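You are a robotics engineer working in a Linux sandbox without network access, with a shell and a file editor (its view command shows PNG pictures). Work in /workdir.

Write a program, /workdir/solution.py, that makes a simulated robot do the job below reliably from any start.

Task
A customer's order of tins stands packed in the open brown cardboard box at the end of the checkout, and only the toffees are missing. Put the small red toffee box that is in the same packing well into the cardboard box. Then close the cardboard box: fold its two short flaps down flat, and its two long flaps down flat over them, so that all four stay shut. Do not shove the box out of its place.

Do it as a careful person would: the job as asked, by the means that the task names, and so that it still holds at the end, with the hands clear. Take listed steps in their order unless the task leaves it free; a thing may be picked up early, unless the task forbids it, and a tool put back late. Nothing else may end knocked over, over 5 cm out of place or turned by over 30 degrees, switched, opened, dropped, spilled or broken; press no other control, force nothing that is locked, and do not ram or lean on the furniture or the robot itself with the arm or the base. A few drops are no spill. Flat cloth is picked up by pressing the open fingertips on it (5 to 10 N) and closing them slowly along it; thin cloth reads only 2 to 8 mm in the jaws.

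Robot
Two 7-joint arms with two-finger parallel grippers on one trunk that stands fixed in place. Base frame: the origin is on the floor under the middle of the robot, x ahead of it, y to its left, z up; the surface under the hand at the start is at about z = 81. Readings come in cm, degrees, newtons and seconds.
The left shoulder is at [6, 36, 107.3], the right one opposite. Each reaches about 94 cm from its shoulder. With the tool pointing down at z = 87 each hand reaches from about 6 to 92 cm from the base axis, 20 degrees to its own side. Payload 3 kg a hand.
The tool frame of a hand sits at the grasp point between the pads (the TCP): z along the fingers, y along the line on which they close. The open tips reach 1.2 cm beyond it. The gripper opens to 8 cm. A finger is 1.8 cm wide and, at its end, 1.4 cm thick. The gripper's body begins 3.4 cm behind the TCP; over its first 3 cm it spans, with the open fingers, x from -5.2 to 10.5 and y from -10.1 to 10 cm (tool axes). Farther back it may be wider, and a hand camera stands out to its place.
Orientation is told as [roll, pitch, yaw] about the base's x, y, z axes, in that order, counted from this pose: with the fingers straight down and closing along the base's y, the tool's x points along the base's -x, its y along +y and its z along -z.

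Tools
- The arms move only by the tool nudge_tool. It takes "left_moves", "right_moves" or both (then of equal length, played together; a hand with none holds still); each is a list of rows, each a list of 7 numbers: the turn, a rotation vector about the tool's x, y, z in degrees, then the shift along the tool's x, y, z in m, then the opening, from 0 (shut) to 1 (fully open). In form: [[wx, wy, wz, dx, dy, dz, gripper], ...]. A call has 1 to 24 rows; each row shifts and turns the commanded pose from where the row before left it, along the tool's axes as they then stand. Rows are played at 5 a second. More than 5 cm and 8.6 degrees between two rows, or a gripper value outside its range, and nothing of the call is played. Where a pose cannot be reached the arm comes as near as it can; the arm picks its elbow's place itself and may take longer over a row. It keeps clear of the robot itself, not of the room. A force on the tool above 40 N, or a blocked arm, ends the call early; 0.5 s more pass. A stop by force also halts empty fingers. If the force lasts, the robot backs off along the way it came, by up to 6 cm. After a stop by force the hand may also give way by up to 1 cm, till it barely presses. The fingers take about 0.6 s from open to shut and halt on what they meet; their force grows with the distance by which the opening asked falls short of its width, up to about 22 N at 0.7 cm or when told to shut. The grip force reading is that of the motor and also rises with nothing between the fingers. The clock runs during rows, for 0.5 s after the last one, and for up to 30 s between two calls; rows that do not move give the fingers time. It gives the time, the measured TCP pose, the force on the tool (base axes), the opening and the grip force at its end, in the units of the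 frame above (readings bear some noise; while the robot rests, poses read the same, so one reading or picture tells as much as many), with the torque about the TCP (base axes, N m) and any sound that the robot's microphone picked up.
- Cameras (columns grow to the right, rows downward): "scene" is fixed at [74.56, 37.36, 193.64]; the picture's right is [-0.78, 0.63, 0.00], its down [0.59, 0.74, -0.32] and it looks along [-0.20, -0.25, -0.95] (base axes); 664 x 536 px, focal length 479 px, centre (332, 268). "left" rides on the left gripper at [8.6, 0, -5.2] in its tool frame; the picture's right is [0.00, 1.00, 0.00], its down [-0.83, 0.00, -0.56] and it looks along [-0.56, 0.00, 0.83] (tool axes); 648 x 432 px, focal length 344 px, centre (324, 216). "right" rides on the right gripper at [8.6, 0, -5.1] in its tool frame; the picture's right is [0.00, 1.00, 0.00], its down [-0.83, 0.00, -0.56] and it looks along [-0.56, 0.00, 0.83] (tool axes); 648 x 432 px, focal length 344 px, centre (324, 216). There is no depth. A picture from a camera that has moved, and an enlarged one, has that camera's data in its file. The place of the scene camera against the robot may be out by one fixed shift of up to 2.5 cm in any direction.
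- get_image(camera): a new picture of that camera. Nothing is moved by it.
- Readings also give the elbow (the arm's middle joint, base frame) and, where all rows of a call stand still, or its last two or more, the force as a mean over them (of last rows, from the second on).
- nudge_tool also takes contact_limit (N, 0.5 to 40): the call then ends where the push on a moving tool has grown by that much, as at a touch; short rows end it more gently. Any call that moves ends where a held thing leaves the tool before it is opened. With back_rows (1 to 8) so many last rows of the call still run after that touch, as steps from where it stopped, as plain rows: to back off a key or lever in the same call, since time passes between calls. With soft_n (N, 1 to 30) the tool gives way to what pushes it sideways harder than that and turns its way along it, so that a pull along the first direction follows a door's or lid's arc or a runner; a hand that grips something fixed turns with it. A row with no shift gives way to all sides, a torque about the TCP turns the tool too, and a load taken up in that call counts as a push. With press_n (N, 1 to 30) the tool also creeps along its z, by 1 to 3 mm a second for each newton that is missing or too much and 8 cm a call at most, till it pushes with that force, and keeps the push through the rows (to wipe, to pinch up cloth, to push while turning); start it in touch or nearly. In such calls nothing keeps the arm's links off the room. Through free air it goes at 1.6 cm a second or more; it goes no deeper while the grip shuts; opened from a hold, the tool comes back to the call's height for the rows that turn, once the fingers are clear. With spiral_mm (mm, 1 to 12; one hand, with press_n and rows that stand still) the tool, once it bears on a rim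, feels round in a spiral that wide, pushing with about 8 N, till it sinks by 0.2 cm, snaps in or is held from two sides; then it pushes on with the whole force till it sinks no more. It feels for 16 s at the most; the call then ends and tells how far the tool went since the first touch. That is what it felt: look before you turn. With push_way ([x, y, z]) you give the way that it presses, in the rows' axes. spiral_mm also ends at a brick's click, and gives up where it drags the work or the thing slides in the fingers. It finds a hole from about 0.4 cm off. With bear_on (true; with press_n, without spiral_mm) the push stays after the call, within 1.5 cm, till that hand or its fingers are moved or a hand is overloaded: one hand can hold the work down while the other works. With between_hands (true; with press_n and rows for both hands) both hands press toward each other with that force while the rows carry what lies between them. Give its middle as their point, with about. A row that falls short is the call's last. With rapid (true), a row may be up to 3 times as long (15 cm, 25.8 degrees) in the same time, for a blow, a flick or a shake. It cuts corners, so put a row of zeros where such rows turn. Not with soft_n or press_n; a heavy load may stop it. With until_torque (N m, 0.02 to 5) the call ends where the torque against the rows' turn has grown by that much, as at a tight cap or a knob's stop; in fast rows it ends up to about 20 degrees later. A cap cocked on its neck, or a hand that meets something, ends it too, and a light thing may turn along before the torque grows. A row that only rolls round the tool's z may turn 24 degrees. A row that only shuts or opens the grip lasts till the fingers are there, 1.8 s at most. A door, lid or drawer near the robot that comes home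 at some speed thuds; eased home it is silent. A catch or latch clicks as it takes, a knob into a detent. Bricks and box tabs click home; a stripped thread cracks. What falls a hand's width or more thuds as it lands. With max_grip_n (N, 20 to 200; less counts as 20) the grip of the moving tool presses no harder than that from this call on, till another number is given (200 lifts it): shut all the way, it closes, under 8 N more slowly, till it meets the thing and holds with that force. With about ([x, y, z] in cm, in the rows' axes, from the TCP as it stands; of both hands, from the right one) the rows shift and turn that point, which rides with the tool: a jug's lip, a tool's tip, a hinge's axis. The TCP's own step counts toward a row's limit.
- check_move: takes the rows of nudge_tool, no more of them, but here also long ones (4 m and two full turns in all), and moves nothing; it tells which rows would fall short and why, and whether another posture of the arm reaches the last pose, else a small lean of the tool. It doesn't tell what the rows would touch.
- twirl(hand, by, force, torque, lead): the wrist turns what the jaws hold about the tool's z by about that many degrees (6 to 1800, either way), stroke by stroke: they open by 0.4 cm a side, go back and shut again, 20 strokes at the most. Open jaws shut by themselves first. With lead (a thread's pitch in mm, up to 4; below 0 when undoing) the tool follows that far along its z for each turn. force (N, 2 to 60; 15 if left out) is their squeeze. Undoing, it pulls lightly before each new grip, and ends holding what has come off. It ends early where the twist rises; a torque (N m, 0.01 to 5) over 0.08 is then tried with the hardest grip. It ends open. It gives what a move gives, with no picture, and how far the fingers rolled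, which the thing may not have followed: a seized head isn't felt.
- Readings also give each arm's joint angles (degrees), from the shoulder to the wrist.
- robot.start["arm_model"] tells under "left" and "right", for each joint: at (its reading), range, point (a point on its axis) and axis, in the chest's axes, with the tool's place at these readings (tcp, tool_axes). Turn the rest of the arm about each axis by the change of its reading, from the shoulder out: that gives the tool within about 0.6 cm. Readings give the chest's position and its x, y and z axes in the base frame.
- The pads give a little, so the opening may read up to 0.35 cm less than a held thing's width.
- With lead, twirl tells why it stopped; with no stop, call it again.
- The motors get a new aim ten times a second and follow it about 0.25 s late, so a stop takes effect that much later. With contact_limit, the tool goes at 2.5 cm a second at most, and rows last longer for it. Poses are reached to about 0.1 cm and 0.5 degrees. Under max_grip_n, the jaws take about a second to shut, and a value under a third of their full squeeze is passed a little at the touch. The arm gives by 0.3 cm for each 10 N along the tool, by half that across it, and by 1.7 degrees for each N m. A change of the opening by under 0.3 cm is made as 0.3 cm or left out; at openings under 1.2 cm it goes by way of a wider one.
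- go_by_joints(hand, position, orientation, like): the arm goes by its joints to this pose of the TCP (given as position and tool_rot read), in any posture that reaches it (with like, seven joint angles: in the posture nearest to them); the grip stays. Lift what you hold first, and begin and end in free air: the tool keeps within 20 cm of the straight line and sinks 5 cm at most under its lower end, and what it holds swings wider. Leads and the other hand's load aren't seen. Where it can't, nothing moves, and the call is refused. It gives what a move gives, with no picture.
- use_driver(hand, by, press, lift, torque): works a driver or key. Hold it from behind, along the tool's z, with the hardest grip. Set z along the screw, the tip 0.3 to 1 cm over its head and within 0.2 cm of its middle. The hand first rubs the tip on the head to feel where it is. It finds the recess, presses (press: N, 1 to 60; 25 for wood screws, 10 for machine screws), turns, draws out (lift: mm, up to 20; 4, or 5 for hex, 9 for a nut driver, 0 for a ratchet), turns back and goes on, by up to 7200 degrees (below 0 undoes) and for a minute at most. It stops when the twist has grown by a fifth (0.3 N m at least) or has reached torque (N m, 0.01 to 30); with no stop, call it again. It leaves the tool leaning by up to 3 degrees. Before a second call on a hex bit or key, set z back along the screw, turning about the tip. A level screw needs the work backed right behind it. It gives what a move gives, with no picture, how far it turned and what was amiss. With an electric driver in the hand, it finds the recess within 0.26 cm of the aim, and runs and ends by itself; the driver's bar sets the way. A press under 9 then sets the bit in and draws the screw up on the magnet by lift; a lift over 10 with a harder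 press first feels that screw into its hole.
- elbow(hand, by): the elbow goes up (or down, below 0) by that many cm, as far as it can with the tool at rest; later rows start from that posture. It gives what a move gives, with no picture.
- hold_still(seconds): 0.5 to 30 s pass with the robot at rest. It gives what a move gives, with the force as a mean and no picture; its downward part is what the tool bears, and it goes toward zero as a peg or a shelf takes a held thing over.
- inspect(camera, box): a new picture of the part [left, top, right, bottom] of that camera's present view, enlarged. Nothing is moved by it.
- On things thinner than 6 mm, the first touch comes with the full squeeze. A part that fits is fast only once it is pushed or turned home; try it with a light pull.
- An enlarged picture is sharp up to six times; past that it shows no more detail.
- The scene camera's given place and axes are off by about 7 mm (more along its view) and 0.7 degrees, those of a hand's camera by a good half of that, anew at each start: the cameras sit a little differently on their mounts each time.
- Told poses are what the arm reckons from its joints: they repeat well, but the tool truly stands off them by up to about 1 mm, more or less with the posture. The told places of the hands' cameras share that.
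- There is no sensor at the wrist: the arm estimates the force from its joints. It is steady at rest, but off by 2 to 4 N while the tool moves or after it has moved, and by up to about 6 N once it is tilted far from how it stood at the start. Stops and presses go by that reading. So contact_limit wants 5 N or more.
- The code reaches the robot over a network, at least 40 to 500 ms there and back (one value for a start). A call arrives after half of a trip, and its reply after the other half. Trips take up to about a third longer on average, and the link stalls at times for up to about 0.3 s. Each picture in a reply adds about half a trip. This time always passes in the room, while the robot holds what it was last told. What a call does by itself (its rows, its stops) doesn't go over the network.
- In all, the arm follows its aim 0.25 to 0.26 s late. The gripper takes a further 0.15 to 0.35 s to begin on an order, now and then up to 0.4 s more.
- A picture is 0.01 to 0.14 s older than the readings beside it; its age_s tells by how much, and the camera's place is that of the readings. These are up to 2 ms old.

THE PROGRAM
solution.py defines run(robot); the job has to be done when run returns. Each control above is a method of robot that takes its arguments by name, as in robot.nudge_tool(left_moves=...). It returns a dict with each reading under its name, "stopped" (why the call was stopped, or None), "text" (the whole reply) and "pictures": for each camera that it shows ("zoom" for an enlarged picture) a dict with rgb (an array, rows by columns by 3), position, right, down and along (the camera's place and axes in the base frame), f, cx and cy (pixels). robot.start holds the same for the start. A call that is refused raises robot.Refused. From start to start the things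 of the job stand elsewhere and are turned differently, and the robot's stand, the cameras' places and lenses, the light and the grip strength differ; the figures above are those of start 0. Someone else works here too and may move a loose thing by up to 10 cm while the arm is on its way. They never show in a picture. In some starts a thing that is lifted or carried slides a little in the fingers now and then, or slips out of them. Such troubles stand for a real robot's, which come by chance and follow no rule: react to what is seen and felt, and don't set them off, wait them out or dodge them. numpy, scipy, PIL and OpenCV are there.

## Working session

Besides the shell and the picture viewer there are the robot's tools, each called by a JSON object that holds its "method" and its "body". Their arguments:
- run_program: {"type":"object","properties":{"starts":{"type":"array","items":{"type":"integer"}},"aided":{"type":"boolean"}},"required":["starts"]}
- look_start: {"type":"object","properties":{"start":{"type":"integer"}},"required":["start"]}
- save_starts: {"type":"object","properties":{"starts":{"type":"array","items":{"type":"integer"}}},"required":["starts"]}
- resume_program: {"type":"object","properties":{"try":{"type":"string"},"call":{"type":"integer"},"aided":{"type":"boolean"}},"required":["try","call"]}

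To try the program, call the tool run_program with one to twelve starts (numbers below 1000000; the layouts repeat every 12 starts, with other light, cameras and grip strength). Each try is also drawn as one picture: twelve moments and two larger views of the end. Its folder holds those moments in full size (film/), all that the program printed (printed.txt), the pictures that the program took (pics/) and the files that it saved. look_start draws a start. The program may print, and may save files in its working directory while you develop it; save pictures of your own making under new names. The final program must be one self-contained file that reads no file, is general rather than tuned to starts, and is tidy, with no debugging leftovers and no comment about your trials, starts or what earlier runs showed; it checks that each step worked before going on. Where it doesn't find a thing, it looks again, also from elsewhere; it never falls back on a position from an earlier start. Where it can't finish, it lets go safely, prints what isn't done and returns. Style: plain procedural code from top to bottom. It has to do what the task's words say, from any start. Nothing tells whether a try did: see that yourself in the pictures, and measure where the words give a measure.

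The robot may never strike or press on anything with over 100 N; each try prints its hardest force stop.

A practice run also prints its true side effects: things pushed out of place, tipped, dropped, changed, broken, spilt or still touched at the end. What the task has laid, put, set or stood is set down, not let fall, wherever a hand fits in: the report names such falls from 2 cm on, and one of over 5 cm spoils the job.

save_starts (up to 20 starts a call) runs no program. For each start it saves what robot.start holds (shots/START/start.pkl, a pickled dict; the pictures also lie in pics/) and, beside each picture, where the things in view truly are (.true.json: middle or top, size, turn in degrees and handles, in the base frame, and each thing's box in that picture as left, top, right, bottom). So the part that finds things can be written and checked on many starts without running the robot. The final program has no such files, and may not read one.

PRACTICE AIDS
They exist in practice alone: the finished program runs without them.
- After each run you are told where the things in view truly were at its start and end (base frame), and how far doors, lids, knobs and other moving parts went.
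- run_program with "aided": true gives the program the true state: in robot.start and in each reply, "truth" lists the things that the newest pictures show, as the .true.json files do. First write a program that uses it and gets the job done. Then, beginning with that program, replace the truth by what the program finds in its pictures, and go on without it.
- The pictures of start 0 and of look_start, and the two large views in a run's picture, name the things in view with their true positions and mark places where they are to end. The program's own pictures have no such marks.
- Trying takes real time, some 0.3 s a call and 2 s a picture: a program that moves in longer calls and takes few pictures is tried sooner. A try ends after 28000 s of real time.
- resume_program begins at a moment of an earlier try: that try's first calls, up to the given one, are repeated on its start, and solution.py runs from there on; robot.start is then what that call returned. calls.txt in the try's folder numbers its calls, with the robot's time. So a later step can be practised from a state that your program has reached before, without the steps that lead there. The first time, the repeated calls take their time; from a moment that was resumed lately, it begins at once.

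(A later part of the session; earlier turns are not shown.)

{"method": "run_program", "body": {"starts": [48,49,50,51,52,53,54,55,56,57,58,59], "aided": true}}

```text
start 48: the program ran to its end; ended at 192 s after 61 calls; force stops 0; side effects: none; picture: runs/012_start48/film.png
truly, at the start (base frame, cm): toffee box middle [62.0, 2.0, 87.0], turned 153.0 degrees; cardboard box middle [66.1, 27.3, 92.3], turned 2.0 degrees; sixth cardboard box right flap middle [85.4, 28.0, 110.6], turned to 5.0 degrees (shut -90.0, open 60.0); sixth cardboard box left flap middle [46.6, 26.6, 110.5], turned to 7.0 degrees (shut -90.0, open 60.0); sixth cardboard box front flap middle [66.7, 12.9, 111.0], turned to 6.0 degrees (shut -90.0, open 60.0); sixth cardboard box back flap middle [65.6, 41.5, 111.0], turned to 4.0 degrees (shut -90.0, open 60.0)
truly, at the end (base frame, cm): toffee box middle [66.0, 26.7, 87.6], turned -178.0 degrees; cardboard box middle [66.1, 27.3, 92.3], turned 2.0 degrees; sixth cardboard box right flap middle [78.0, 27.8, 103.7], turned to -90.0 degrees (shut -90.0, open 60.0); sixth cardboard box left flap middle [54.3, 26.9, 103.7], turned to -90.0 degrees (shut -90.0, open 60.0); sixth cardboard box front flap middle [66.4, 20.4, 104.2], turned to -90.0 degrees (shut -90.0, open 60.0); sixth cardboard box back flap middle [65.9, 34.2, 104.2], turned to -90.0 degrees (shut -90.0, open 60.0)
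truly, parts that move: sixth cardboard box right flap turns from -90 (shut) to 60 (open) degrees: 5 at the start, -90 to 5 on the way, -90 at the end; sixth cardboard box left flap turns from -90 (shut) to 60 (open) degrees: 7 at the start, -90 to 7 on the way, -90 at the end; sixth cardboard box front flap turns from -90 (shut) to 60 (open) degrees: 6 at the start, -90 to 6.1 on the way, -90 at the end; sixth cardboard box back flap turns from -90 (shut) to 60 (open) degrees: 4 at the start, -90 to 4.1 on the way, -90 at the end
The toffee box is packed and the carton is shut.

start 49: the program ran to its end; ended at 245 s after 78 calls; force stops 0; side effects: none; picture: runs/012_start49/film.png
truly, at the start (base frame, cm): toffee box middle [59.4, -15.5, 87.0], turned 165.0 degrees; cardboard box middle [67.4, 9.1, 92.3], turned -5.0 degrees; sixth cardboard box right flap middle [86.6, 7.4, 110.6], turned to 5.0 degrees (shut -90.0, open 60.0); sixth cardboard box left flap middle [47.9, 10.9, 110.5], turned to 7.0 degrees (shut -90.0, open 60.0); sixth cardboard box front flap middle [66.1, -5.2, 111.0], turned to 6.0 degrees (shut -90.0, open 60.0); sixth cardboard box back flap middle [68.7, 23.2, 111.0], turned to 4.0 degrees (shut -90.0, open 60.0)
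truly, at the end (base frame, cm): toffee box middle [67.6, 10.9, 87.6], turned -5.0 degrees; cardboard box middle [67.4, 9.1, 92.3], turned -5.0 degrees; sixth cardboard box right flap middle [79.2, 8.1, 103.7], turned to -90.0 degrees (shut -90.0, open 60.0); sixth cardboard box left flap middle [55.6, 10.2, 103.7], turned to -90.0 degrees (shut -90.0, open 60.0); sixth cardboard box front flap middle [66.8, 2.3, 104.2], turned to -90.0 degrees (shut -90.0, open 60.0); sixth cardboard box back flap middle [68.0, 16.0, 104.2], turned to -90.0 degrees (shut -90.0, open 60.0)
truly, parts that move: sixth cardboard box right flap turns from -90 (shut) to 60 (open) degrees: 5 at the start, -90 to 5 on the way, -90 at the end; sixth cardboard box left flap turns from -90 (shut) to 60 (open) degrees: 7 at the start, -90 to 36.9 on the way, -90 at the end; sixth cardboard box front flap turns from -90 (shut) to 60 (open) degrees: 6 at the start, -90 to 6.1 on the way, -90 at the end; sixth cardboard box back flap turns from -90 (shut) to 60 (open) degrees: 4 at the start, -90 to 4.1 on the way, -90 at the end
The toffee box is packed and the carton is shut.

start 50: the program ran to its end; ended at 206 s after 72 calls; force stops 0; side effects: none; picture: runs/012_start50/film.png
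truly, at the start (base frame, cm): toffee box middle [60.1, -19.3, 87.0], turned -44.0 degrees; cardboard box middle [65.7, 14.3, 92.3], turned -5.0 degrees; sixth cardboard box right flap middle [84.9, 12.6, 110.6], turned to 5.0 degrees (shut -90.0, open 60.0); sixth cardboard box left flap middle [46.2, 16.1, 110.5], turned to 7.0 degrees (shut -90.0, open 60.0); sixth cardboard box front flap middle [64.4, 0.0, 111.0], turned to 6.0 degrees (shut -90.0, open 60.0); sixth cardboard box back flap middle [67.0, 28.5, 111.0], turned to 4.0 degrees (shut -90.0, open 60.0)
truly, at the end (base frame, cm): toffee box middle [66.7, 14.1, 87.6], turned -155.0 degrees; cardboard box middle [65.7, 14.3, 92.3], turned -5.0 degrees; sixth cardboard box right flap middle [77.5, 13.3, 103.7], turned to -90.0 degrees (shut -90.0, open 60.0); sixth cardboard box left flap middle [53.9, 15.4, 103.7], turned to -90.0 degrees (shut -90.0, open 60.0); sixth cardboard box front flap middle [65.0, 7.5, 104.2], turned to -90.0 degrees (shut -90.0, open 60.0); sixth cardboard box back flap middle [66.3, 21.2, 104.2], turned to -90.0 degrees (shut -90.0, open 60.0)
truly, parts that move: sixth cardboard box right flap turns from -90 (shut) to 60 (open) degrees: 5 at the start, -90 to 5 on the way, -90 at the end; sixth cardboard box left flap turns from -90 (shut) to 60 (open) degrees: 7 at the start, -90 to 7 on the way, -90 at the end; sixth cardboard box front flap turns from -90 (shut) to 60 (open) degrees: 6 at the start, -90 to 6.1 on the way, -90 at the end; sixth cardboard box back flap turns from -90 (shut) to 60 (open) degrees: 4 at the start, -90 to 4.1 on the way, -90 at the end
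The toffee box is packed and the carton is shut.

start 51: the program ran to its end; ended at 207 s after 66 calls; force stops 0; side effects: none; picture: runs/012_start51/film.png
truly, at the start (base frame, cm): toffee box middle [54.3, -14.0, 87.0], turned -101.0 degrees; cardboard box middle [67.6, 16.7, 92.3], turned 5.0 degrees; sixth cardboard box right flap middle [86.8, 18.4, 110.6], turned to 5.0 degrees (shut -90.0, open 60.0); sixth cardboard box left flap middle [48.1, 15.0, 110.5], turned to 7.0 degrees (shut -90.0, open 60.0); sixth cardboard box front flap middle [68.8, 2.4, 111.0], turned to 6.0 degrees (shut -90.0, open 60.0); sixth cardboard box back flap middle [66.4, 30.8, 111.0], turned to 4.0 degrees (shut -90.0, open 60.0)
truly, at the end (base frame, cm): cardboard box middle [67.6, 16.7, 92.3], turned 5.0 degrees; sixth cardboard box right flap middle [79.4, 17.7, 103.7], turned to -90.0 degrees (shut -90.0, open 60.0); sixth cardboard box left flap middle [55.8, 15.7, 103.7], turned to -90.0 degrees (shut -90.0, open 60.0); sixth cardboard box front flap middle [68.2, 9.8, 104.2], turned to -90.0 degrees (shut -90.0, open 60.0); sixth cardboard box back flap middle [67.0, 23.6, 104.2], turned to -90.0 degrees (shut -90.0, open 60.0)
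truly, parts that move: sixth cardboard box right flap turns from -90 (shut) to 60 (open) degrees: 5 at the start, -90 to 5 on the way, -90 at the end; sixth cardboard box left flap turns from -90 (shut) to 60 (open) degrees: 7 at the start, -90 to 7 on the way, -90 at the end; sixth cardboard box front flap turns from -90 (shut) to 60 (open) degrees: 6 at the start, -90 to 6.1 on the way, -90 at the end; sixth cardboard box back flap turns from -90 (shut) to 60 (open) degrees: 4 at the start, -90 to 4.1 on the way, -90 at the end
The toffee box is packed and the carton is shut.

start 52: the program ran to its end; ended at 227 s after 75 calls; force stops 0; side effects: none; picture: runs/012_start52/film.png
truly, at the start (base frame, cm): toffee box middle [61.4, -20.3, 87.0], turned -179.0 degrees; cardboard box middle [70.9, 18.1, 92.3], turned -4.0 degrees; sixth cardboard box right flap middle [90.1, 16.6, 110.6], turned to 5.0 degrees (shut -90.0, open 60.0); sixth cardboard box left flap middle [51.4, 19.5, 110.5], turned to 7.0 degrees (shut -90.0, open 60.0); sixth cardboard box front flap middle [69.8, 3.7, 111.0], turned to 6.0 degrees (shut -90.0, open 60.0); sixth cardboard box back flap middle [71.9, 32.2, 111.0], turned to 4.0 degrees (shut -90.0, open 60.0)
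truly, at the end (base frame, cm): cardboard box middle [70.9, 18.1, 92.3], turned -4.0 degrees; sixth cardboard box right flap middle [82.7, 17.2, 103.7], turned to -90.0 degrees (shut -90.0, open 60.0); sixth cardboard box left flap middle [59.1, 18.9, 103.7], turned to -90.0 degrees (shut -90.0, open 60.0); sixth cardboard box front flap middle [70.4, 11.2, 104.2], turned to -90.0 degrees (shut -90.0, open 60.0); sixth cardboard box back flap middle [71.4, 24.9, 104.2], turned to -90.0 degrees (shut -90.0, open 60.0)
truly, parts that move: sixth cardboard box right flap turns from -90 (shut) to 60 (open) degrees: 5 at the start, -90 to 5 on the way, -90 at the end; sixth cardboard box left flap turns from -90 (shut) to 60 (open) degrees: 7 at the start, -90 to 36 on the way, -90 at the end; sixth cardboard box front flap turns from -90 (shut) to 60 (open) degrees: 6 at the start, -90 to 6.1 on the way, -90 at the end; sixth cardboard box back flap turns from -90 (shut) to 60 (open) degrees: 4 at the start, -90 to 4.1 on the way, -90 at the end
The toffee box is packed and the carton is shut.

start 53: the program ran to its end; ended at 241 s after 73 calls; force stops 0; side effects: none; picture: runs/012_start53/film.png
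truly, at the start (base frame, cm): toffee box middle [48.0, -13.0, 87.0], turned -112.0 degrees; cardboard box middle [70.4, 6.6, 92.3], turned -7.0 degrees; sixth cardboard box right flap middle [89.5, 4.4, 110.6], turned to 5.0 degrees (shut -90.0, open 60.0); sixth cardboard box left flap middle [51.0, 8.9, 110.5], turned to 7.0 degrees (shut -90.0, open 60.0); sixth cardboard box front flap middle [68.7, -7.7, 111.0], turned to 6.0 degrees (shut -90.0, open 60.0); sixth cardboard box back flap middle [72.0, 20.7, 111.0], turned to 4.0 degrees (shut -90.0, open 60.0); folded carrier middle [51.6, -55.0, 108.9], turned -7.0 degrees
truly, at the end (base frame, cm): cardboard box middle [70.4, 6.6, 92.3], turned -7.0 degrees; sixth cardboard box right flap middle [82.2, 5.2, 103.7], turned to -90.0 degrees (shut -90.0, open 60.0); sixth cardboard box left flap middle [58.6, 8.0, 103.7], turned to -90.0 degrees (shut -90.0, open 60.0); sixth cardboard box front flap middle [69.6, -0.3, 104.2], turned to -90.0 degrees (shut -90.0, open 60.0); sixth cardboard box back flap middle [71.2, 13.5, 104.2], turned to -90.0 degrees (shut -90.0, open 60.0)
truly, parts that move: sixth cardboard box right flap turns from -90 (shut) to 60 (open) degrees: 5 at the start, -90 to 5 on the way, -90 at the end; sixth cardboard box left flap turns from -90 (shut) to 60 (open) degrees: 7 at the start, -90 to 34.6 on the way, -90 at the end; sixth cardboard box front flap turns from -90 (shut) to 60 (open) degrees: 6 at the start, -90 to 6.1 on the way, -90 at the end; sixth cardboard box back flap turns from -90 (shut) to 60 (open) degrees: 4 at the start, -90 to 4.1 on the way, -90 at the end
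The toffee box is packed and the carton is shut.

start 54: the program ran to its end; ended at 232 s after 69 calls; force stops 0; side effects: none; picture: runs/012_start54/film.png
truly, at the start (base frame, cm): toffee box middle [55.5, -32.9, 87.0], turned 102.0 degrees; cardboard box middle [64.0, 1.6, 92.3], turned -1.0 degrees; sixth cardboard box right flap middle [83.3, 1.2, 110.6], turned to 5.0 degrees (shut -90.0, open 60.0); sixth cardboard box left flap middle [44.5, 2.1, 110.5], turned to 7.0 degrees (shut -90.0, open 60.0); sixth cardboard box front flap middle [63.6, -12.8, 111.0], turned to 6.0 degrees (shut -90.0, open 60.0); sixth cardboard box back flap middle [64.3, 15.8, 111.0], turned to 4.0 degrees (shut -90.0, open 60.0); folded carrier middle [51.1, -53.3, 108.9], turned -2.0 degrees
truly, at the end (base frame, cm): cardboard box middle [64.0, 1.6, 92.3], turned -1.0 degrees; sixth cardboard box right flap middle [75.8, 1.3, 103.7], turned to -90.0 degrees (shut -90.0, open 60.0); sixth cardboard box left flap middle [52.1, 1.9, 103.7], turned to -90.0 degrees (shut -90.0, open 60.0); sixth cardboard box front flap middle [63.8, -5.3, 104.2], turned to -90.0 degrees (shut -90.0, open 60.0); sixth cardboard box back flap middle [64.2, 8.5, 104.2], turned to -90.0 degrees (shut -90.0, open 60.0)
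truly, parts that move: sixth cardboard box right flap turns from -90 (shut) to 60 (open) degrees: 5 at the start, -90 to 5 on the way, -90 at the end; sixth cardboard box left flap turns from -90 (shut) to 60 (open) degrees: 7 at the start, -90 to 38.7 on the way, -90 at the end; sixth cardboard box front flap turns from -90 (shut) to 60 (open) degrees: 6 at the start, -90 to 6.1 on the way, -90 at the end; sixth cardboard box back flap turns from -90 (shut) to 60 (open) degrees: 4 at the start, -90 to 4.1 on the way, -90 at the end; lane eight printer lid turns from 0 (shut) to 105 (open) degrees: -0 at the start, -0 to -0 on the way, -0 at the end
The toffee box is packed and the carton is shut.

start 55: the program ran to its end; ended at 232 s after 69 calls; force stops 0; side effects: none; picture: runs/012_start55/film.png
truly, at the start (base frame, cm): toffee box middle [43.3, -30.4, 87.0], turned 120.0 degrees; cardboard box middle [64.3, -4.4, 92.3], turned -4.0 degrees; sixth cardboard box right flap middle [83.6, -5.7, 110.6], turned to 5.0 degrees (shut -90.0, open 60.0); sixth cardboard box left flap middle [44.8, -3.0, 110.5], turned to 7.0 degrees (shut -90.0, open 60.0); sixth cardboard box front flap middle [63.3, -18.7, 111.0], turned to 6.0 degrees (shut -90.0, open 60.0); sixth cardboard box back flap middle [65.3, 9.8, 111.0], turned to 4.0 degrees (shut -90.0, open 60.0); folded carrier middle [49.1, -56.2, 108.9], turned -4.0 degrees; folded carrier middle [49.0, -58.1, 108.9], turned -4.0 degrees; folded carrier middle [48.8, -60.0, 108.9], turned -4.0 degrees; folded carrier middle [48.7, -61.9, 108.9], turned -4.0 degrees
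truly, at the end (base frame, cm): cardboard box middle [64.3, -4.4, 92.3], turned -4.0 degrees; sixth cardboard box right flap middle [76.1, -5.2, 103.7], turned to -90.0 degrees (shut -90.0, open 60.0); sixth cardboard box left flap middle [52.5, -3.5, 103.7], turned to -90.0 degrees (shut -90.0, open 60.0); sixth cardboard box front flap middle [63.8, -11.3, 104.2], turned to -90.0 degrees (shut -90.0, open 60.0); sixth cardboard box back flap middle [64.8, 2.5, 104.2], turned to -90.0 degrees (shut -90.0, open 60.0)
truly, parts that move: sixth cardboard box right flap turns from -90 (shut) to 60 (open) degrees: 5 at the start, -90 to 5 on the way, -90 at the end; sixth cardboard box left flap turns from -90 (shut) to 60 (open) degrees: 7 at the start, -90 to 35 on the way, -90 at the end; sixth cardboard box front flap turns from -90 (shut) to 60 (open) degrees: 6 at the start, -90 to 6.1 on the way, -90 at the end; sixth cardboard box back flap turns from -90 (shut) to 60 (open) degrees: 4 at the start, -90 to 4.1 on the way, -90 at the end
The toffee box is packed and the carton is shut.

start 56: the program ran to its end; ended at 234 s after 69 calls; force stops 0; side effects: none; picture: runs/012_start56/film.png
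truly, at the start (base frame, cm): toffee box middle [42.5, -30.1, 87.0], turned 41.0 degrees; cardboard box middle [63.7, -10.2, 92.3], turned -7.0 degrees; sixth cardboard box right flap middle [82.8, -12.5, 110.6], turned to 5.0 degrees (shut -90.0, open 60.0); sixth cardboard box left flap middle [44.3, -7.9, 110.5], turned to 7.0 degrees (shut -90.0, open 60.0); sixth cardboard box front flap middle [62.0, -24.5, 111.0], turned to 6.0 degrees (shut -90.0, open 60.0); sixth cardboard box back flap middle [65.4, 3.9, 111.0], turned to 4.0 degrees (shut -90.0, open 60.0); folded carrier middle [46.3, -59.1, 108.9], turned -7.0 degrees
truly, at the end (base frame, cm): cardboard box middle [63.7, -10.2, 92.3], turned -7.0 degrees; sixth cardboard box right flap middle [75.5, -11.6, 103.7], turned to -90.0 degrees (shut -90.0, open 60.0); sixth cardboard box left flap middle [51.9, -8.8, 103.7], turned to -90.0 degrees (shut -90.0, open 60.0); sixth cardboard box front flap middle [62.9, -17.0, 104.2], turned to -90.0 degrees (shut -90.0, open 60.0); sixth cardboard box back flap middle [64.5, -3.3, 104.2], turned to -90.0 degrees (shut -90.0, open 60.0)
truly, parts that move: sixth cardboard box right flap turns from -90 (shut) to 60 (open) degrees: 5 at the start, -90 to 5 on the way, -90 at the end; sixth cardboard box left flap turns from -90 (shut) to 60 (open) degrees: 7 at the start, -90 to 32.8 on the way, -90 at the end; sixth cardboard box front flap turns from -90 (shut) to 60 (open) degrees: 6 at the start, -90 to 6.1 on the way, -90 at the end; sixth cardboard box back flap turns from -90 (shut) to 60 (open) degrees: 4 at the start, -90 to 4.1 on the way, -90 at the end
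The toffee box is packed and the carton is shut.

start 57: the program ran to its end; ended at 276 s after 82 calls; force stops 0; side effects: none; picture: runs/012_start57/film.png
truly, at the start (base frame, cm): toffee box middle [65.7, -21.2, 87.0], turned 109.0 degrees; cardboard box middle [72.7, 1.0, 92.3], turned -4.0 degrees; sixth cardboard box right flap middle [92.0, -0.3, 110.6], turned to 5.0 degrees (shut -90.0, open 60.0); sixth cardboard box left flap middle [53.2, 2.3, 110.5], turned to 7.0 degrees (shut -90.0, open 60.0); sixth cardboard box front flap middle [71.7, -13.4, 111.0], turned to 6.0 degrees (shut -90.0, open 60.0); sixth cardboard box back flap middle [73.7, 15.2, 111.0], turned to 4.0 degrees (shut -90.0, open 60.0)
truly, at the end (base frame, cm): cardboard box middle [72.7, 1.0, 92.3], turned -4.0 degrees; sixth cardboard box right flap middle [84.5, 0.2, 103.7], turned to -90.0 degrees (shut -90.0, open 60.0); sixth cardboard box left flap middle [60.9, 1.8, 103.7], turned to -90.0 degrees (shut -90.0, open 60.0); sixth cardboard box front flap middle [72.3, -5.9, 104.2], turned to -90.0 degrees (shut -90.0, open 60.0); sixth cardboard box back flap middle [73.2, 7.9, 104.2], turned to -90.0 degrees (shut -90.0, open 60.0)
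truly, parts that move: sixth cardboard box right flap turns from -90 (shut) to 60 (open) degrees: 5 at the start, -90 to 5 on the way, -90 at the end; sixth cardboard box left flap turns from -90 (shut) to 60 (open) degrees: 7 at the start, -90 to 53 on the way, -90 at the end; sixth cardboard box front flap turns from -90 (shut) to 60 (open) degrees: 6 at the start, -90 to 36.9 on the way, -90 at the end; sixth cardboard box back flap turns from -90 (shut) to 60 (open) degrees: 4 at the start, -90 to 4.1 on the way, -90 at the end; lane eight printer lid turns from 0 (shut) to 105 (open) degrees: -0 at the start, -0 to -0 on the way, -0 at the end
The toffee box is packed and the carton is shut.

start 58: the program ran to its end; ended at 220 s after 69 calls; force stops 0; side effects: none; picture: runs/012_start58/film.png
truly, at the start (base frame, cm): toffee box middle [50.6, -16.0, 87.0], turned 128.0 degrees; cardboard box middle [68.6, 16.6, 92.3], turned -3.0 degrees; sixth cardboard box right flap middle [87.9, 15.7, 110.6], turned to 5.0 degrees (shut -90.0, open 60.0); sixth cardboard box left flap middle [49.1, 17.6, 110.5], turned to 7.0 degrees (shut -90.0, open 60.0); sixth cardboard box front flap middle [67.9, 2.2, 111.0], turned to 6.0 degrees (shut -90.0, open 60.0); sixth cardboard box back flap middle [69.3, 30.8, 111.0], turned to 4.0 degrees (shut -90.0, open 60.0)
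truly, at the end (base frame, cm): cardboard box middle [68.6, 16.6, 92.3], turned -3.0 degrees; sixth cardboard box right flap middle [80.4, 16.0, 103.7], turned to -90.0 degrees (shut -90.0, open 60.0); sixth cardboard box left flap middle [56.8, 17.2, 103.7], turned to -90.0 degrees (shut -90.0, open 60.0); sixth cardboard box front flap middle [68.3, 9.7, 104.2], turned to -90.0 degrees (shut -90.0, open 60.0); sixth cardboard box back flap middle [68.9, 23.5, 104.2], turned to -90.0 degrees (shut -90.0, open 60.0)
truly, parts that move: sixth cardboard box right flap turns from -90 (shut) to 60 (open) degrees: 5 at the start, -90 to 5 on the way, -90 at the end; sixth cardboard box left flap turns from -90 (shut) to 60 (open) degrees: 7 at the start, -90 to 36.6 on the way, -90 at the end; sixth cardboard box front flap turns from -90 (shut) to 60 (open) degrees: 6 at the start, -90 to 6.1 on the way, -90 at the end; sixth cardboard box back flap turns from -90 (shut) to 60 (open) degrees: 4 at the start, -90 to 4.1 on the way, -90 at the end
The toffee box is packed and the carton is shut.

start 59: the program ran to its end; ended at 199 s after 63 calls; force stops 0; side effects: none; picture: runs/012_start59/film.png
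truly, at the start (base frame, cm): toffee box middle [53.6, -6.8, 87.0], turned 109.0 degrees; cardboard box middle [67.5, 23.0, 92.3], turned 4.0 degrees; sixth cardboard box right flap middle [86.7, 24.3, 110.6], turned to 5.0 degrees (shut -90.0, open 60.0); sixth cardboard box left flap middle [48.0, 21.6, 110.5], turned to 7.0 degrees (shut -90.0, open 60.0); sixth cardboard box front flap middle [68.4, 8.6, 111.0], turned to 6.0 degrees (shut -90.0, open 60.0); sixth cardboard box back flap middle [66.5, 37.1, 111.0], turned to 4.0 degrees (shut -90.0, open 60.0)
truly, at the end (base frame, cm): toffee box middle [67.6, 23.6, 87.6], turned -146.0 degrees; cardboard box middle [67.5, 23.0, 92.3], turned 4.0 degrees; sixth cardboard box right flap middle [79.3, 23.8, 103.7], turned to -90.0 degrees (shut -90.0, open 60.0); sixth cardboard box left flap middle [55.6, 22.2, 103.7], turned to -90.0 degrees (shut -90.0, open 60.0); sixth cardboard box front flap middle [67.9, 16.1, 104.2], turned to -90.0 degrees (shut -90.0, open 60.0); sixth cardboard box back flap middle [67.0, 29.9, 104.2], turned to -90.0 degrees (shut -90.0, open 60.0)
truly, parts that move: sixth cardboard box right flap turns from -90 (shut) to 60 (open) degrees: 5 at the start, -90 to 5 on the way, -90 at the end; sixth cardboard box left flap turns from -90 (shut) to 60 (open) degrees: 7 at the start, -90 to 7 on the way, -90 at the end; sixth cardboard box front flap turns from -90 (shut) to 60 (open) degrees: 6 at the start, -90 to 6.1 on the way, -90 at the end; sixth cardboard box back flap turns from -90 (shut) to 60 (open) degrees: 4 at the start, -90 to 4.1 on the way, -90 at the end
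The toffee box is packed and the carton is shut.
```

```bash
cd /workdir; cp solution.py dev/good_v1.py; for d in runs/012_*; do echo "== $d"; grep -E " pack | grip | up | set |left the|posture|refused|carry|peer" $d/log.txt | sed -E 's/STOP:stopped in row [0-9]+ \([a-z]+ hand\)://; s/F\[[^]]*\]//; s/score=[-0-9.]* //g; s/the force on the tool change.?//' | cut -c1-150; awk '/survey/{printf "%s ", $NF} END{print ""}' $d/log.txt; done
```

```text
== runs/012_start48
[5] peer [66.4 26.8] hand=left room=15.3
[11] pack hand=left tilt=18.0 aside=6.2 room=2.7 room=3.4 cant=15.0 swivel=-30.0
[41]  grip l [62.1  1.9 91.1]  w3.31 T[62.2, 2.6, 87.2] y156.0 t9
[43]  up l [62.   1.6 93.9]  w3.15 T[62.3, 2.6, 89.9] y154.0 t15
[70]  set l [66.4 26.8 91.8]  w3.15   [-0.1 -0.   0.2]
0.92 0.9 0.92 0.91 0.94 0.95 0.96 
== runs/012_start49
[5] peer [67.1  9.3] hand=left room=15.4
[13] pack hand=left tilt=18.0 aside=36.0 room=2.4 room=2.4 cant=-15.0 swivel=-60.0
[41] pack hand=left tilt=18.0 aside=35.6 room=2.5 room=2.5 cant=-15.0 swivel=-60.0
[76]  grip l [ 59.5 -15.7  91.1]  w3.36 T[59.5, -15.1, 87.2] y162.0 t8
[78]  up l [ 59.4 -16.1  94. ]  w3.31
[83]  refused l [ 58.8 -19.  132.8]  w3.12
[83]  refused l [ 58.8 -19.  132.8]  w3.12
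[86]  refused l [ 62.6  -9.7 136.5]  w3.12 T[64.2, -12.2, 130.2] y-146.0 t27
[90]  refused l [ 63.1  -0.6 141.8]  w3.12 T[65.9, -4.1, 136.4] y-106.0 t40
[111]  set l [67.3  9.4 94.6]  w3.12    [0.  0.1 3. ]
0.9 0.91 0.91 0.92 0.94 0.94 0.98 0.97 
== runs/012_start50
[5] peer [66.1 13.9] hand=left room=15.2
[12] pack hand=left tilt=18.0 aside=6.4 room=2.4 room=3.3 cant=0.0 swivel=-30.0
[20]  posture l [ 60.3 -22.8 133. ]  w8.0 [  60.2   35.7  -25.2   44.9   17.3   64.8 -182.9] [  34.2   35.6   26.2   45.1  -20.    65.1 -171.5]
[43]  grip l [ 60.6 -19.7  91.1]  w3.16 | C[65.7 14.3 -5.2  4.9  5.   6.   4. ]
[45]  up l [ 60.6 -20.1  94. ]  w3.16 T[60.1, -19.6, 89.9] y-44.0 t0
[49]  refused l [ 60.4 -22.7 132.9]  w3.16
[49]  refused l [ 60.4 -22.7 132.9]  w3.16
[53]  refused l [ 62.7 -12.2 138. ]  w3.14 T[62.5, -14.1, 134.4] y14.0 t27
[56]  refused l [ 62.3  -1.7 143.4]  w3.14 T[63.3, -4.6, 140.5] y69.0 t40
[56]  refused l [ 62.3  -1.7 143.4]  w3.14
[81]  set l [66.1 13.8 91.7]  w3.16   [ 0.1 -0.1  0.1]
0.88 0.89 0.9 0.95 0.95 0.97 0.97 
== runs/012_start51
[4] peer [67.2 16.8] hand=left room=15.3
[12] pack hand=left tilt=18.0 aside=5.7 room=2.6 room=6.3 cant=0.0 swivel=0.0
[41]  grip l [ 54.2 -13.8  91. ]  w3.15
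[43]  up l [ 54.3 -14.4  94. ]  w3.15 T[54.3, -14.6, 89.9] y-102.0 t0
[48]  refused l [ 54.8 -17.1 132.9]  w3.15
[52]  refused l [ 59.4   2.7 143.6]  w3.15 T[61.6, 1.3, 140.6] y-31.0 t38
[74]  set l [67.3 16.8 91.6]  w3.15   [ 0.1 -0.   0. ]
0.91 0.91 0.91 0.91 0.93 0.96 0.97 
== runs/012_start52
[4] peer [70.9 17.9] hand=left room=15.4
[12] pack hand=left tilt=0.0 aside=36.0 room=3.0 room=4.4 cant=0.0 swivel=-30.0
[36] pack hand=left tilt=0.0 aside=35.6 room=3.0 room=4.5 cant=0.0 swivel=-30.0
[36]  refused l [ 31.9  37.7 148.7]  w8.01
[65]  grip l [ 61.1 -20.4  90.9]  w3.14
[67]  up l [ 61.1 -20.9  94. ]  w3.14 T[61.4, -20.9, 90.1] y179.0 t0
[72]  refused l [ 61.  -24.  132.9]  w3.14
[96]  set l [73.9 17.8 91.5]  w3.14   [-0.1  0.  -0.1]
[138]  refused l [ 31.9  37.6 148.7]  w8.01
0.89 0.88 0.89 0.91 0.91 0.94 0.94 0.94 
== runs/012_start53
[4] peer [70.7  6.7] hand=left room=15.5
[13] pack hand=left tilt=-18.0 aside=36.0 room=3.2 room=4.3 cant=0.0 swivel=-60.0
[37] pack hand=left tilt=-18.0 aside=34.8 room=3.2 room=4.2 cant=0.0 swivel=-60.0
[69]  grip l [ 48.2 -13.2  91. ]  w3.15
[71]  up l [ 48.  -13.8  94.1]  w3.15 T[48.1, -13.7, 90.0] y-111.0 t0
[102]  set l [70.5  3.7 91.6]  w3.15   [0. 0. 0.]
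[146]  refused l [ 32.   37.6 148.7]  w8.02
0.91 0.9 0.88 0.91 0.97 0.96 0.97 0.97 
== runs/012_start54
[5] peer [63.3  1.5] hand=left room=15.4
[13] pack hand=right tilt=0.0 aside=36.0 room=3.3 room=6.2 cant=0.0 swivel=0.0
[36] pack hand=right tilt=0.0 aside=37.6 room=3.3 room=6.2 cant=0.0 swivel=0.0
[65]  grip r [ 55.1 -33.3  90.9]  w3.17 T[55.0, -33.0, 87.0] y102.0 t1
[67]  up r [ 55.  -33.7  94. ]  w3.17 T[55.0, -33.4, 90.1] y102.0 t1
[95]  set r [66.3  1.4 91.6]  w3.13  [-0.1 -0.  -0. ]
0.89 0.89 0.88 0.88 0.93 0.94 0.97 0.97 
== runs/012_start55
[5] peer [64.6 -4.3] hand=right room=15.2
[12] pack hand=right tilt=0.0 aside=36.0 room=3.1 room=6.4 cant=0.0 swivel=-30.0
[38] pack hand=right tilt=0.0 aside=33.9 room=3.1 room=6.6 cant=0.0 swivel=-30.0
[66]  grip r [ 43.1 -30.5  91. ]  w3.15
[68]  up r [ 43.1 -30.9  94. ]  w3.15 T[43.1, -30.9, 90.0] y119.0 t0
[96]  set r [64.8 -1.3 91.7]  w3.15  [-0.   0.   0.1]
0.91 0.91 0.91 0.92 0.95 0.95 0.98 0.98 
== runs/012_start56
[5] peer [ 64.5 -10.4] hand=right room=15.2
[12] pack hand=right tilt=-18.0 aside=36.0 room=3.7 room=4.4 cant=0.0 swivel=-30.0
[37] pack hand=right tilt=-18.0 aside=33.4 room=3.7 room=4.5 cant=0.0 swivel=-30.0
[66]  grip r [ 42.9 -30.4  91. ]  w3.15 T[42.7, -30.4, 87.0] y41.0 t0
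[68]  up r [ 42.8 -30.7  94. ]  w3.15 T[42.6, -30.8, 89.9] y40.0 t1
[98]  set r [65.  -7.3 91.7]  w3.15  [0.1 0.  0.1]
0.89 0.87 0.89 0.92 0.95 0.95 0.96 0.98 
== runs/012_start57
[4] peer [72.6  0.9] hand=left room=15.9
[14] pack hand=right tilt=0.0 aside=53.0 room=3.0 room=3.0 cant=-15.0 swivel=60.0
[41] pack hand=right tilt=0.0 aside=52.4 room=3.0 room=3.0 cant=-15.0 swivel=60.0
[72]  grip r [ 65.7 -21.   91.1]  w3.15 T[66.6, -20.8, 87.2] y109.0 t13
[74]  up r [ 65.8 -21.5  93.9]  w3.15 T[66.7, -21.2, 90.0] y109.0 t14
[105]  set r [69.8  1.2 91.7]  w3.14  [0.  0.1 0.1]
[172]  refused r [ 31.8 -37.6 148.7]  w8.0
0.91 0.93 0.94 0.96 0.94 0.95 0.98 0.97 0.98 
== runs/012_start58
[4] peer [68.4 17. ] hand=left room=15.4
[11] pack hand=left tilt=0.0 aside=36.0 room=3.3 room=4.2 cant=0.0 swivel=0.0
[34] pack hand=left tilt=0.0 aside=37.2 room=3.3 room=4.3 cant=0.0 swivel=0.0
[62]  grip l [ 50.7 -16.1  91. ]  w3.15
[64]  up l [ 50.7 -16.4  94. ]  w3.15 T[50.6, -16.3, 90.0] y128.0 t0
[91]  set l [71.6 16.8 91.6]  w3.15   [ 0.1 -0.   0. ]
0.85 0.85 0.85 0.86 0.93 0.95 0.96 0.95 
== runs/012_start59
[4] peer [67.4 23.4] hand=left room=15.5
[12] pack hand=left tilt=18.0 aside=6.9 room=2.7 room=6.0 cant=0.0 swivel=0.0
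[42]  grip l [54.  -6.5 91. ]  w3.16
[44]  up l [54.  -6.9 94. ]  w3.16 T[54.0, -7.1, 90.0] y109.0 t0
[49]  refused l [ 53.9  -9.9 133. ]  w3.16
[72]  set l [67.4 23.4 91.6]  w3.16   [0. 0. 0.]
0.92 0.95 0.92 0.95 0.96 0.95 0.97 
```

```bash
cd /workdir; sed -n 8,22p runs/012_start49/log.txt | cut -c1-260; sed -n 20,34p runs/012_start49/calls.txt
```

```text
[41] survey [67.2  9.3 -5.2 35.6  6.   6.8  3.9] 0.91
[41] toffees {'top': array([ 59.2, -15.3,  93. ]), 'yaw': np.float64(166.03561880109766), 'size': array([ 8. ,  3.2, 12. ]), 'match': np.float64(0.9043818997625854)}
[41] pack hand=left tilt=18.0 aside=35.6 room=2.5 score=1.6 score=1.5 room=2.5 cant=-15.0 swivel=-60.0
[66]  near l [ 59.1 -17.2 102.8] F[-1.   0.6  0.1] w7.99 {'top': array([ 59.4, -15.7,  93. ]), 'yaw': np.float64(-15.790076960939462), 'size': array([ 8. ,  3.2, 12. ]), 'match': np.float64(0.7668340964379522)}
[76]  grip l [ 59.5 -15.7  91.1] F[-0.8 -1.4  1.3] w3.36 T[59.5, -15.1, 87.2] y162.0 t8
[78]  up l [ 59.4 -16.1  94. ] F[-0.5  0.2 -1. ] w3.31
[83]  lifted l [ 58.8 -19.  132.8] F[-1.3 -0.5 -1.4] w3.12 T[60.5, -19.5, 126.2] y168.0 t17
[83]  travel l [ 58.8 -19.  132.8] F[-1.3 -0.5 -1.4] w3.12 2 4.0
[83]  refused l [ 58.8 -19.  132.8] F[-1.3 -0.5 -1.4] w3.12
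[83]  refused l [ 58.8 -19.  132.8] F[-1.3 -0.5 -1.4] w3.12
[86]  refused l [ 62.6  -9.7 136.5] F[-2.  -0.3 -2.3] w3.12 T[64.2, -12.2, 130.2] y-146.0 t27
[90]  refused l [ 63.1  -0.6 141.8] F[-0.8  0.1 -1.6] w3.12 T[65.9, -4.1, 136.4] y-106.0 t40
[111]   stop l [67.3  9.4 94.6] F[-0.4  0.6  2.4] w3.12 T[67.5, 10.1, 87.7] y-5.0 t7 STOP:stopped in row 3 (left hand): the force on the tool changed 
[111]  set l [67.3  9.4 94.6] F[-0.4  0.6  2.4] w3.12 STOP:stopped in row 3 (left hand): the force on the tool changed  [0.  0.1 3. ]
[121] survey T[67.6, 10.9, 87.6] y-5.0 t0 [67.2  9.3 -5.2 35.4  6.   6.9  3.7] 0.91
20 72.5 s nudge_tool
21 75.8 s nudge_tool
22 77.7 s nudge_tool
23 82.6 s nudge_tool
24 85.1 s go_by_joints
25 86.5 s go_by_joints
26 88.1 s go_by_joints
27 89.7 s go_by_joints
28 91.8 s go_by_joints
29 93.6 s go_by_joints
30 109.9 s nudge_tool
31 111.2 s nudge_tool
32 113.1 s nudge_tool
33 116.4 s nudge_tool
34 118.3 s nudge_tool
```

View /workdir/runs/012_start49/film.png

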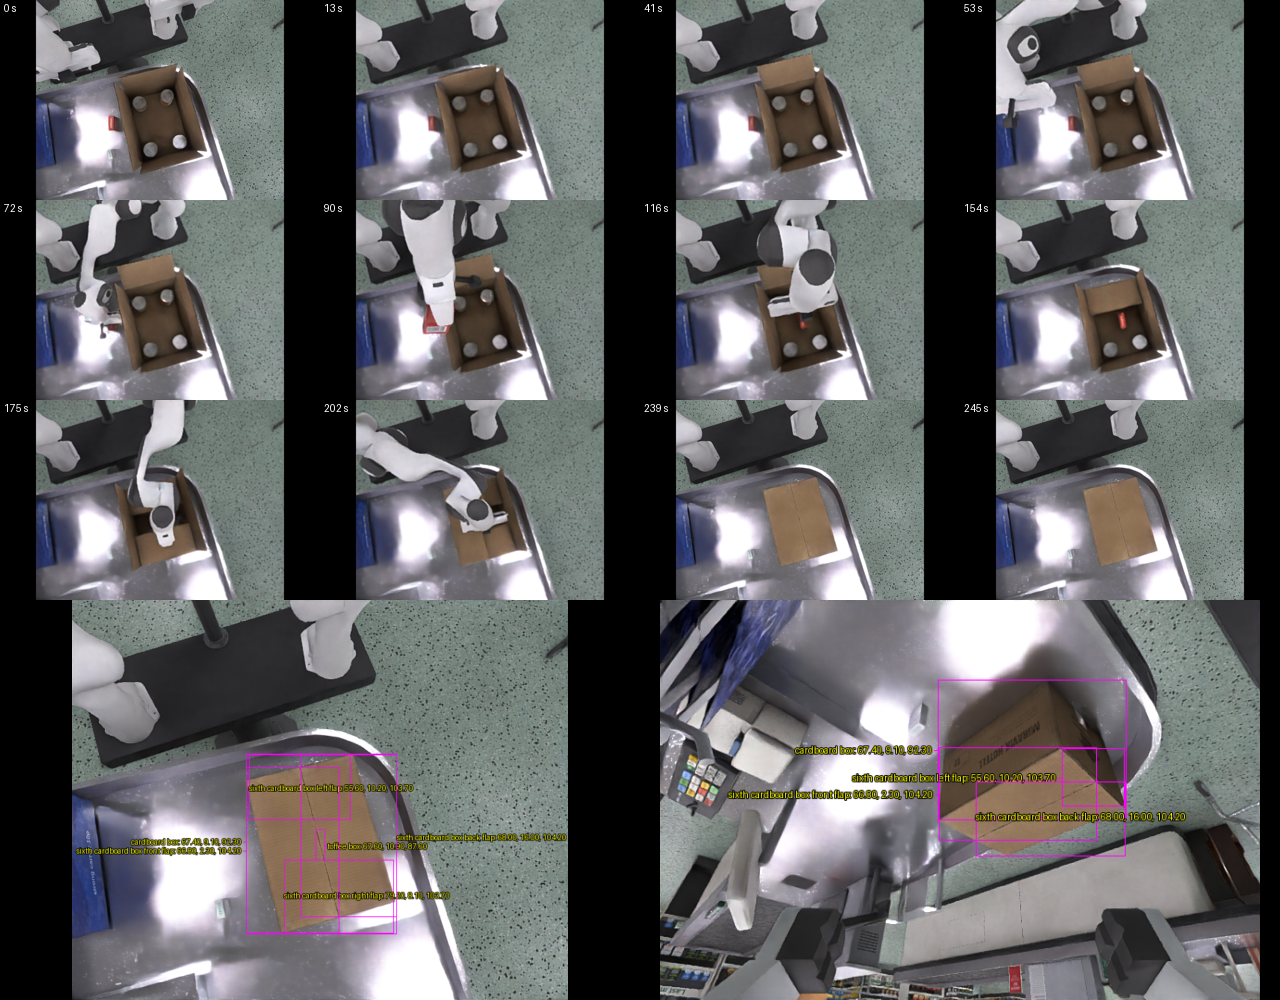

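```bash
cd /workdir; cat > dev/x_grip.py <<'EOF'
import numpy as np
def show(tag,r):
    T=[t for t in r.get('truth',[]) if t['name']=='toffee box']
    print(tag,r['left_position'],r['left_width'],r['left_grip_force'],r['left_wrist_force'],r['stopped'],T and (T[0]['centre'],T[0]['tilt'],T[0]['yaw']))
def run(robot):
    show('start',robot.start)
    z=[0,0,0,0,0,0,0]
    show('grip',robot.nudge_tool(left_moves=[z]*4,max_grip_n=20))
    show('wait',robot.nudge_tool(left_moves=[z]*8))
    from scipy.spatial.transform import Rotation as R
    M=R.from_euler('xyz',robot.start['left_tool_rot'],degrees=True).as_matrix()@np.diag([-1,1,-1])
    up=(M.T@[0,0,0.005]).tolist()
    for i in range(4): show('up',robot.nudge_tool(left_moves=[[0,0,0,*up,0]]))
EOF
cp dev/x_grip.py solution.py
```

```text
(no output)
```

{"method": "resume_program", "body": {"try": "012_start49", "call": 20, "aided": true}}

```text
start 49: the program ran to its end; ended at 80 s after 6 calls; force stops 0; side effects: none; picture: runs/013_start49/film.png
truly, at the start (base frame, cm): toffee box middle [59.4, -15.5, 87.0], turned 165.0 degrees; cardboard box middle [67.4, 9.1, 92.3], turned -5.0 degrees; sixth cardboard box right flap middle [86.6, 7.4, 110.6], turned to 5.0 degrees (shut -90.0, open 60.0); sixth cardboard box left flap middle [47.9, 10.9, 110.5], turned to 7.0 degrees (shut -90.0, open 60.0); sixth cardboard box front flap middle [66.1, -5.2, 111.0], turned to 6.0 degrees (shut -90.0, open 60.0); sixth cardboard box back flap middle [68.7, 23.2, 111.0], turned to 4.0 degrees (shut -90.0, open 60.0)
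truly, at the end (base frame, cm): toffee box middle [59.4, -15.5, 87.0], turned 165.0 degrees; cardboard box middle [67.4, 9.1, 92.3], turned -5.0 degrees; sixth cardboard box right flap middle [86.6, 7.4, 110.6], turned to 5.0 degrees (shut -90.0, open 60.0); sixth cardboard box left flap middle [44.7, 11.2, 109.2], turned to 36.8 degrees (shut -90.0, open 60.0); sixth cardboard box front flap middle [66.1, -5.2, 111.0], turned to 6.0 degrees (shut -90.0, open 60.0); sixth cardboard box back flap middle [68.7, 23.2, 111.0], turned to 4.0 degrees (shut -90.0, open 60.0); bean tin middle [55.2, 18.2, 87.1], turned -5.0 degrees; soup tin middle [53.7, 2.3, 87.1], turned -5.0 degrees; soup tin middle [81.1, 15.9, 87.1], turned -5.0 degrees
truly, parts that move: sixth cardboard box right flap turns from -90 (shut) to 60 (open) degrees: 5 at the start, 5 to 5 on the way, 5 at the end; sixth cardboard box left flap turns from -90 (shut) to 60 (open) degrees: 7 at the start, 7 to 36.8 on the way, 36.8 at the end; sixth cardboard box front flap turns from -90 (shut) to 60 (open) degrees: 6 at the start, 6 to 6 on the way, 6 at the end; sixth cardboard box back flap turns from -90 (shut) to 60 (open) degrees: 4 at the start, 4 to 4 on the way, 4 at the end
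start [58.88, 16.96, 124.0] 7.99 0.1 [-2.0, -0.1, 1.3] None ([59.4, -15.5, 87.0], 0, 165.0)
grip [58.88, 16.96, 124.01] 0.0 20.2 [-2.0, -0.2, 1.2] None ([59.4, -15.5, 87.0], 0, 165.0)
wait [58.88, 16.96, 124.01] 0.0 20.7 [-2.0, -0.2, 1.2] None ([59.4, -15.5, 87.0], 0, 165.0)
up [58.95, 16.92, 124.51] 0.0 20.0 [-1.3, -0.8, 0.6] None ([59.4, -15.5, 87.0], 0, 165.0)
up [58.96, 16.91, 125.06] 0.0 20.3 [-1.4, -0.4, 0.2] None ([59.4, -15.5, 87.0], 0, 165.0)
up [58.94, 16.91, 125.5] 0.0 21.0 [-1.0, -0.2, 0.3] None ([59.4, -15.5, 87.0], 0, 165.0)
up [58.95, 16.87, 126.05] 0.0 20.4 [-0.5, 0.1, 0.2] None ([59.4, -15.5, 87.0], 0, 165.0)
```

```bash
cd /workdir; paste <(head -27 runs/012_start49/calls.txt) <(head -27 runs/013_start49/calls.txt); head -8 runs/012_start49/log.txt | cut -c1-150
```

```text
1 2.2 s go_by_joints	1 2.2 s go_by_joints
2 4.7 s go_by_joints	2 4.7 s go_by_joints
3 4.9 s get_image	3 4.9 s get_image
4 5.3 s get_image	4 5.3 s get_image
5 5.7 s get_image	5 5.7 s get_image
6 9.6 s go_by_joints	6 9.6 s go_by_joints
7 9.8 s get_image	7 9.8 s get_image
8 12.6 s go_by_joints	8 12.6 s go_by_joints
9 25.6 s go_by_joints	9 25.6 s go_by_joints
10 35.1 s nudge_tool	10 35.1 s nudge_tool
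11 36.4 s nudge_tool	11 36.4 s nudge_tool
12 38.9 s nudge_tool	12 38.9 s nudge_tool
13 41.4 s go_by_joints	13 41.4 s go_by_joints
14 41.6 s get_image	14 41.6 s get_image
15 42.1 s get_image	15 42.1 s get_image
16 42.5 s get_image	16 42.5 s get_image
17 52.8 s go_by_joints	17 49.5 s go_by_joints
18 66.5 s nudge_tool	18 62.5 s nudge_tool
19 66.7 s get_image	19 62.7 s get_image
20 72.5 s nudge_tool	20 68.5 s nudge_tool
21 75.8 s nudge_tool	21 73.1 s nudge_tool
22 77.7 s nudge_tool	22 75.4 s nudge_tool
23 82.6 s nudge_tool	23 76.7 s nudge_tool
24 85.1 s go_by_joints	24 77.6 s nudge_tool
25 86.5 s go_by_joints	25 78.5 s nudge_tool
26 88.1 s go_by_joints	26 79.4 s nudge_tool
27 89.7 s go_by_joints	
[5] survey | C[67.4  9.1 -5.1  7.   5.   6.   4. ] T[59.4, -15.5, 87.0] y165.0 t0 [67.1  9.3 -5.2  6.1  6.1  6.8  3.8] 0.9
[5] peer [67.1  9.3] hand=left score=1.5 room=15.4
[13] things [array([ 50., -71., 109.])] [[13.2, 7.5, 87.1, 3.9, 3.9, 5.5], [13.1, -8.5, 87.1, 3.7, 3.8, 5.5], [-12.8, 7.8, 87.1, 3.8, 3.7, 5.5], [-12.
[13] toffees {'top': array([ 59.1, -15.2,  93. ]), 'yaw': np.float64(167.80049519223786), 'size': array([ 8. ,  3.2, 12. ]), 'match': np.float64(0.895
[13] pack hand=left tilt=18.0 aside=36.0 room=2.4 score=1.6 score=1.5 room=2.4 cant=-15.0 swivel=-60.0
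[13] swing 0 36.0 hand=right score=2.5 room=3.1 lean=0.0 offset=0.0 roll=-90.0 swivel=0.0
[36]  arc r [ 37.6  12.  114.9] F[-1.3 -0.8  1.8] w7.99 | C[67.4  9.1 -5.1 36.8  5.   6.   4. ] [-0.1  0.   0.1]
[41] survey [67.2  9.3 -5.2 35.6  6.   6.8  3.9] 0.91
```

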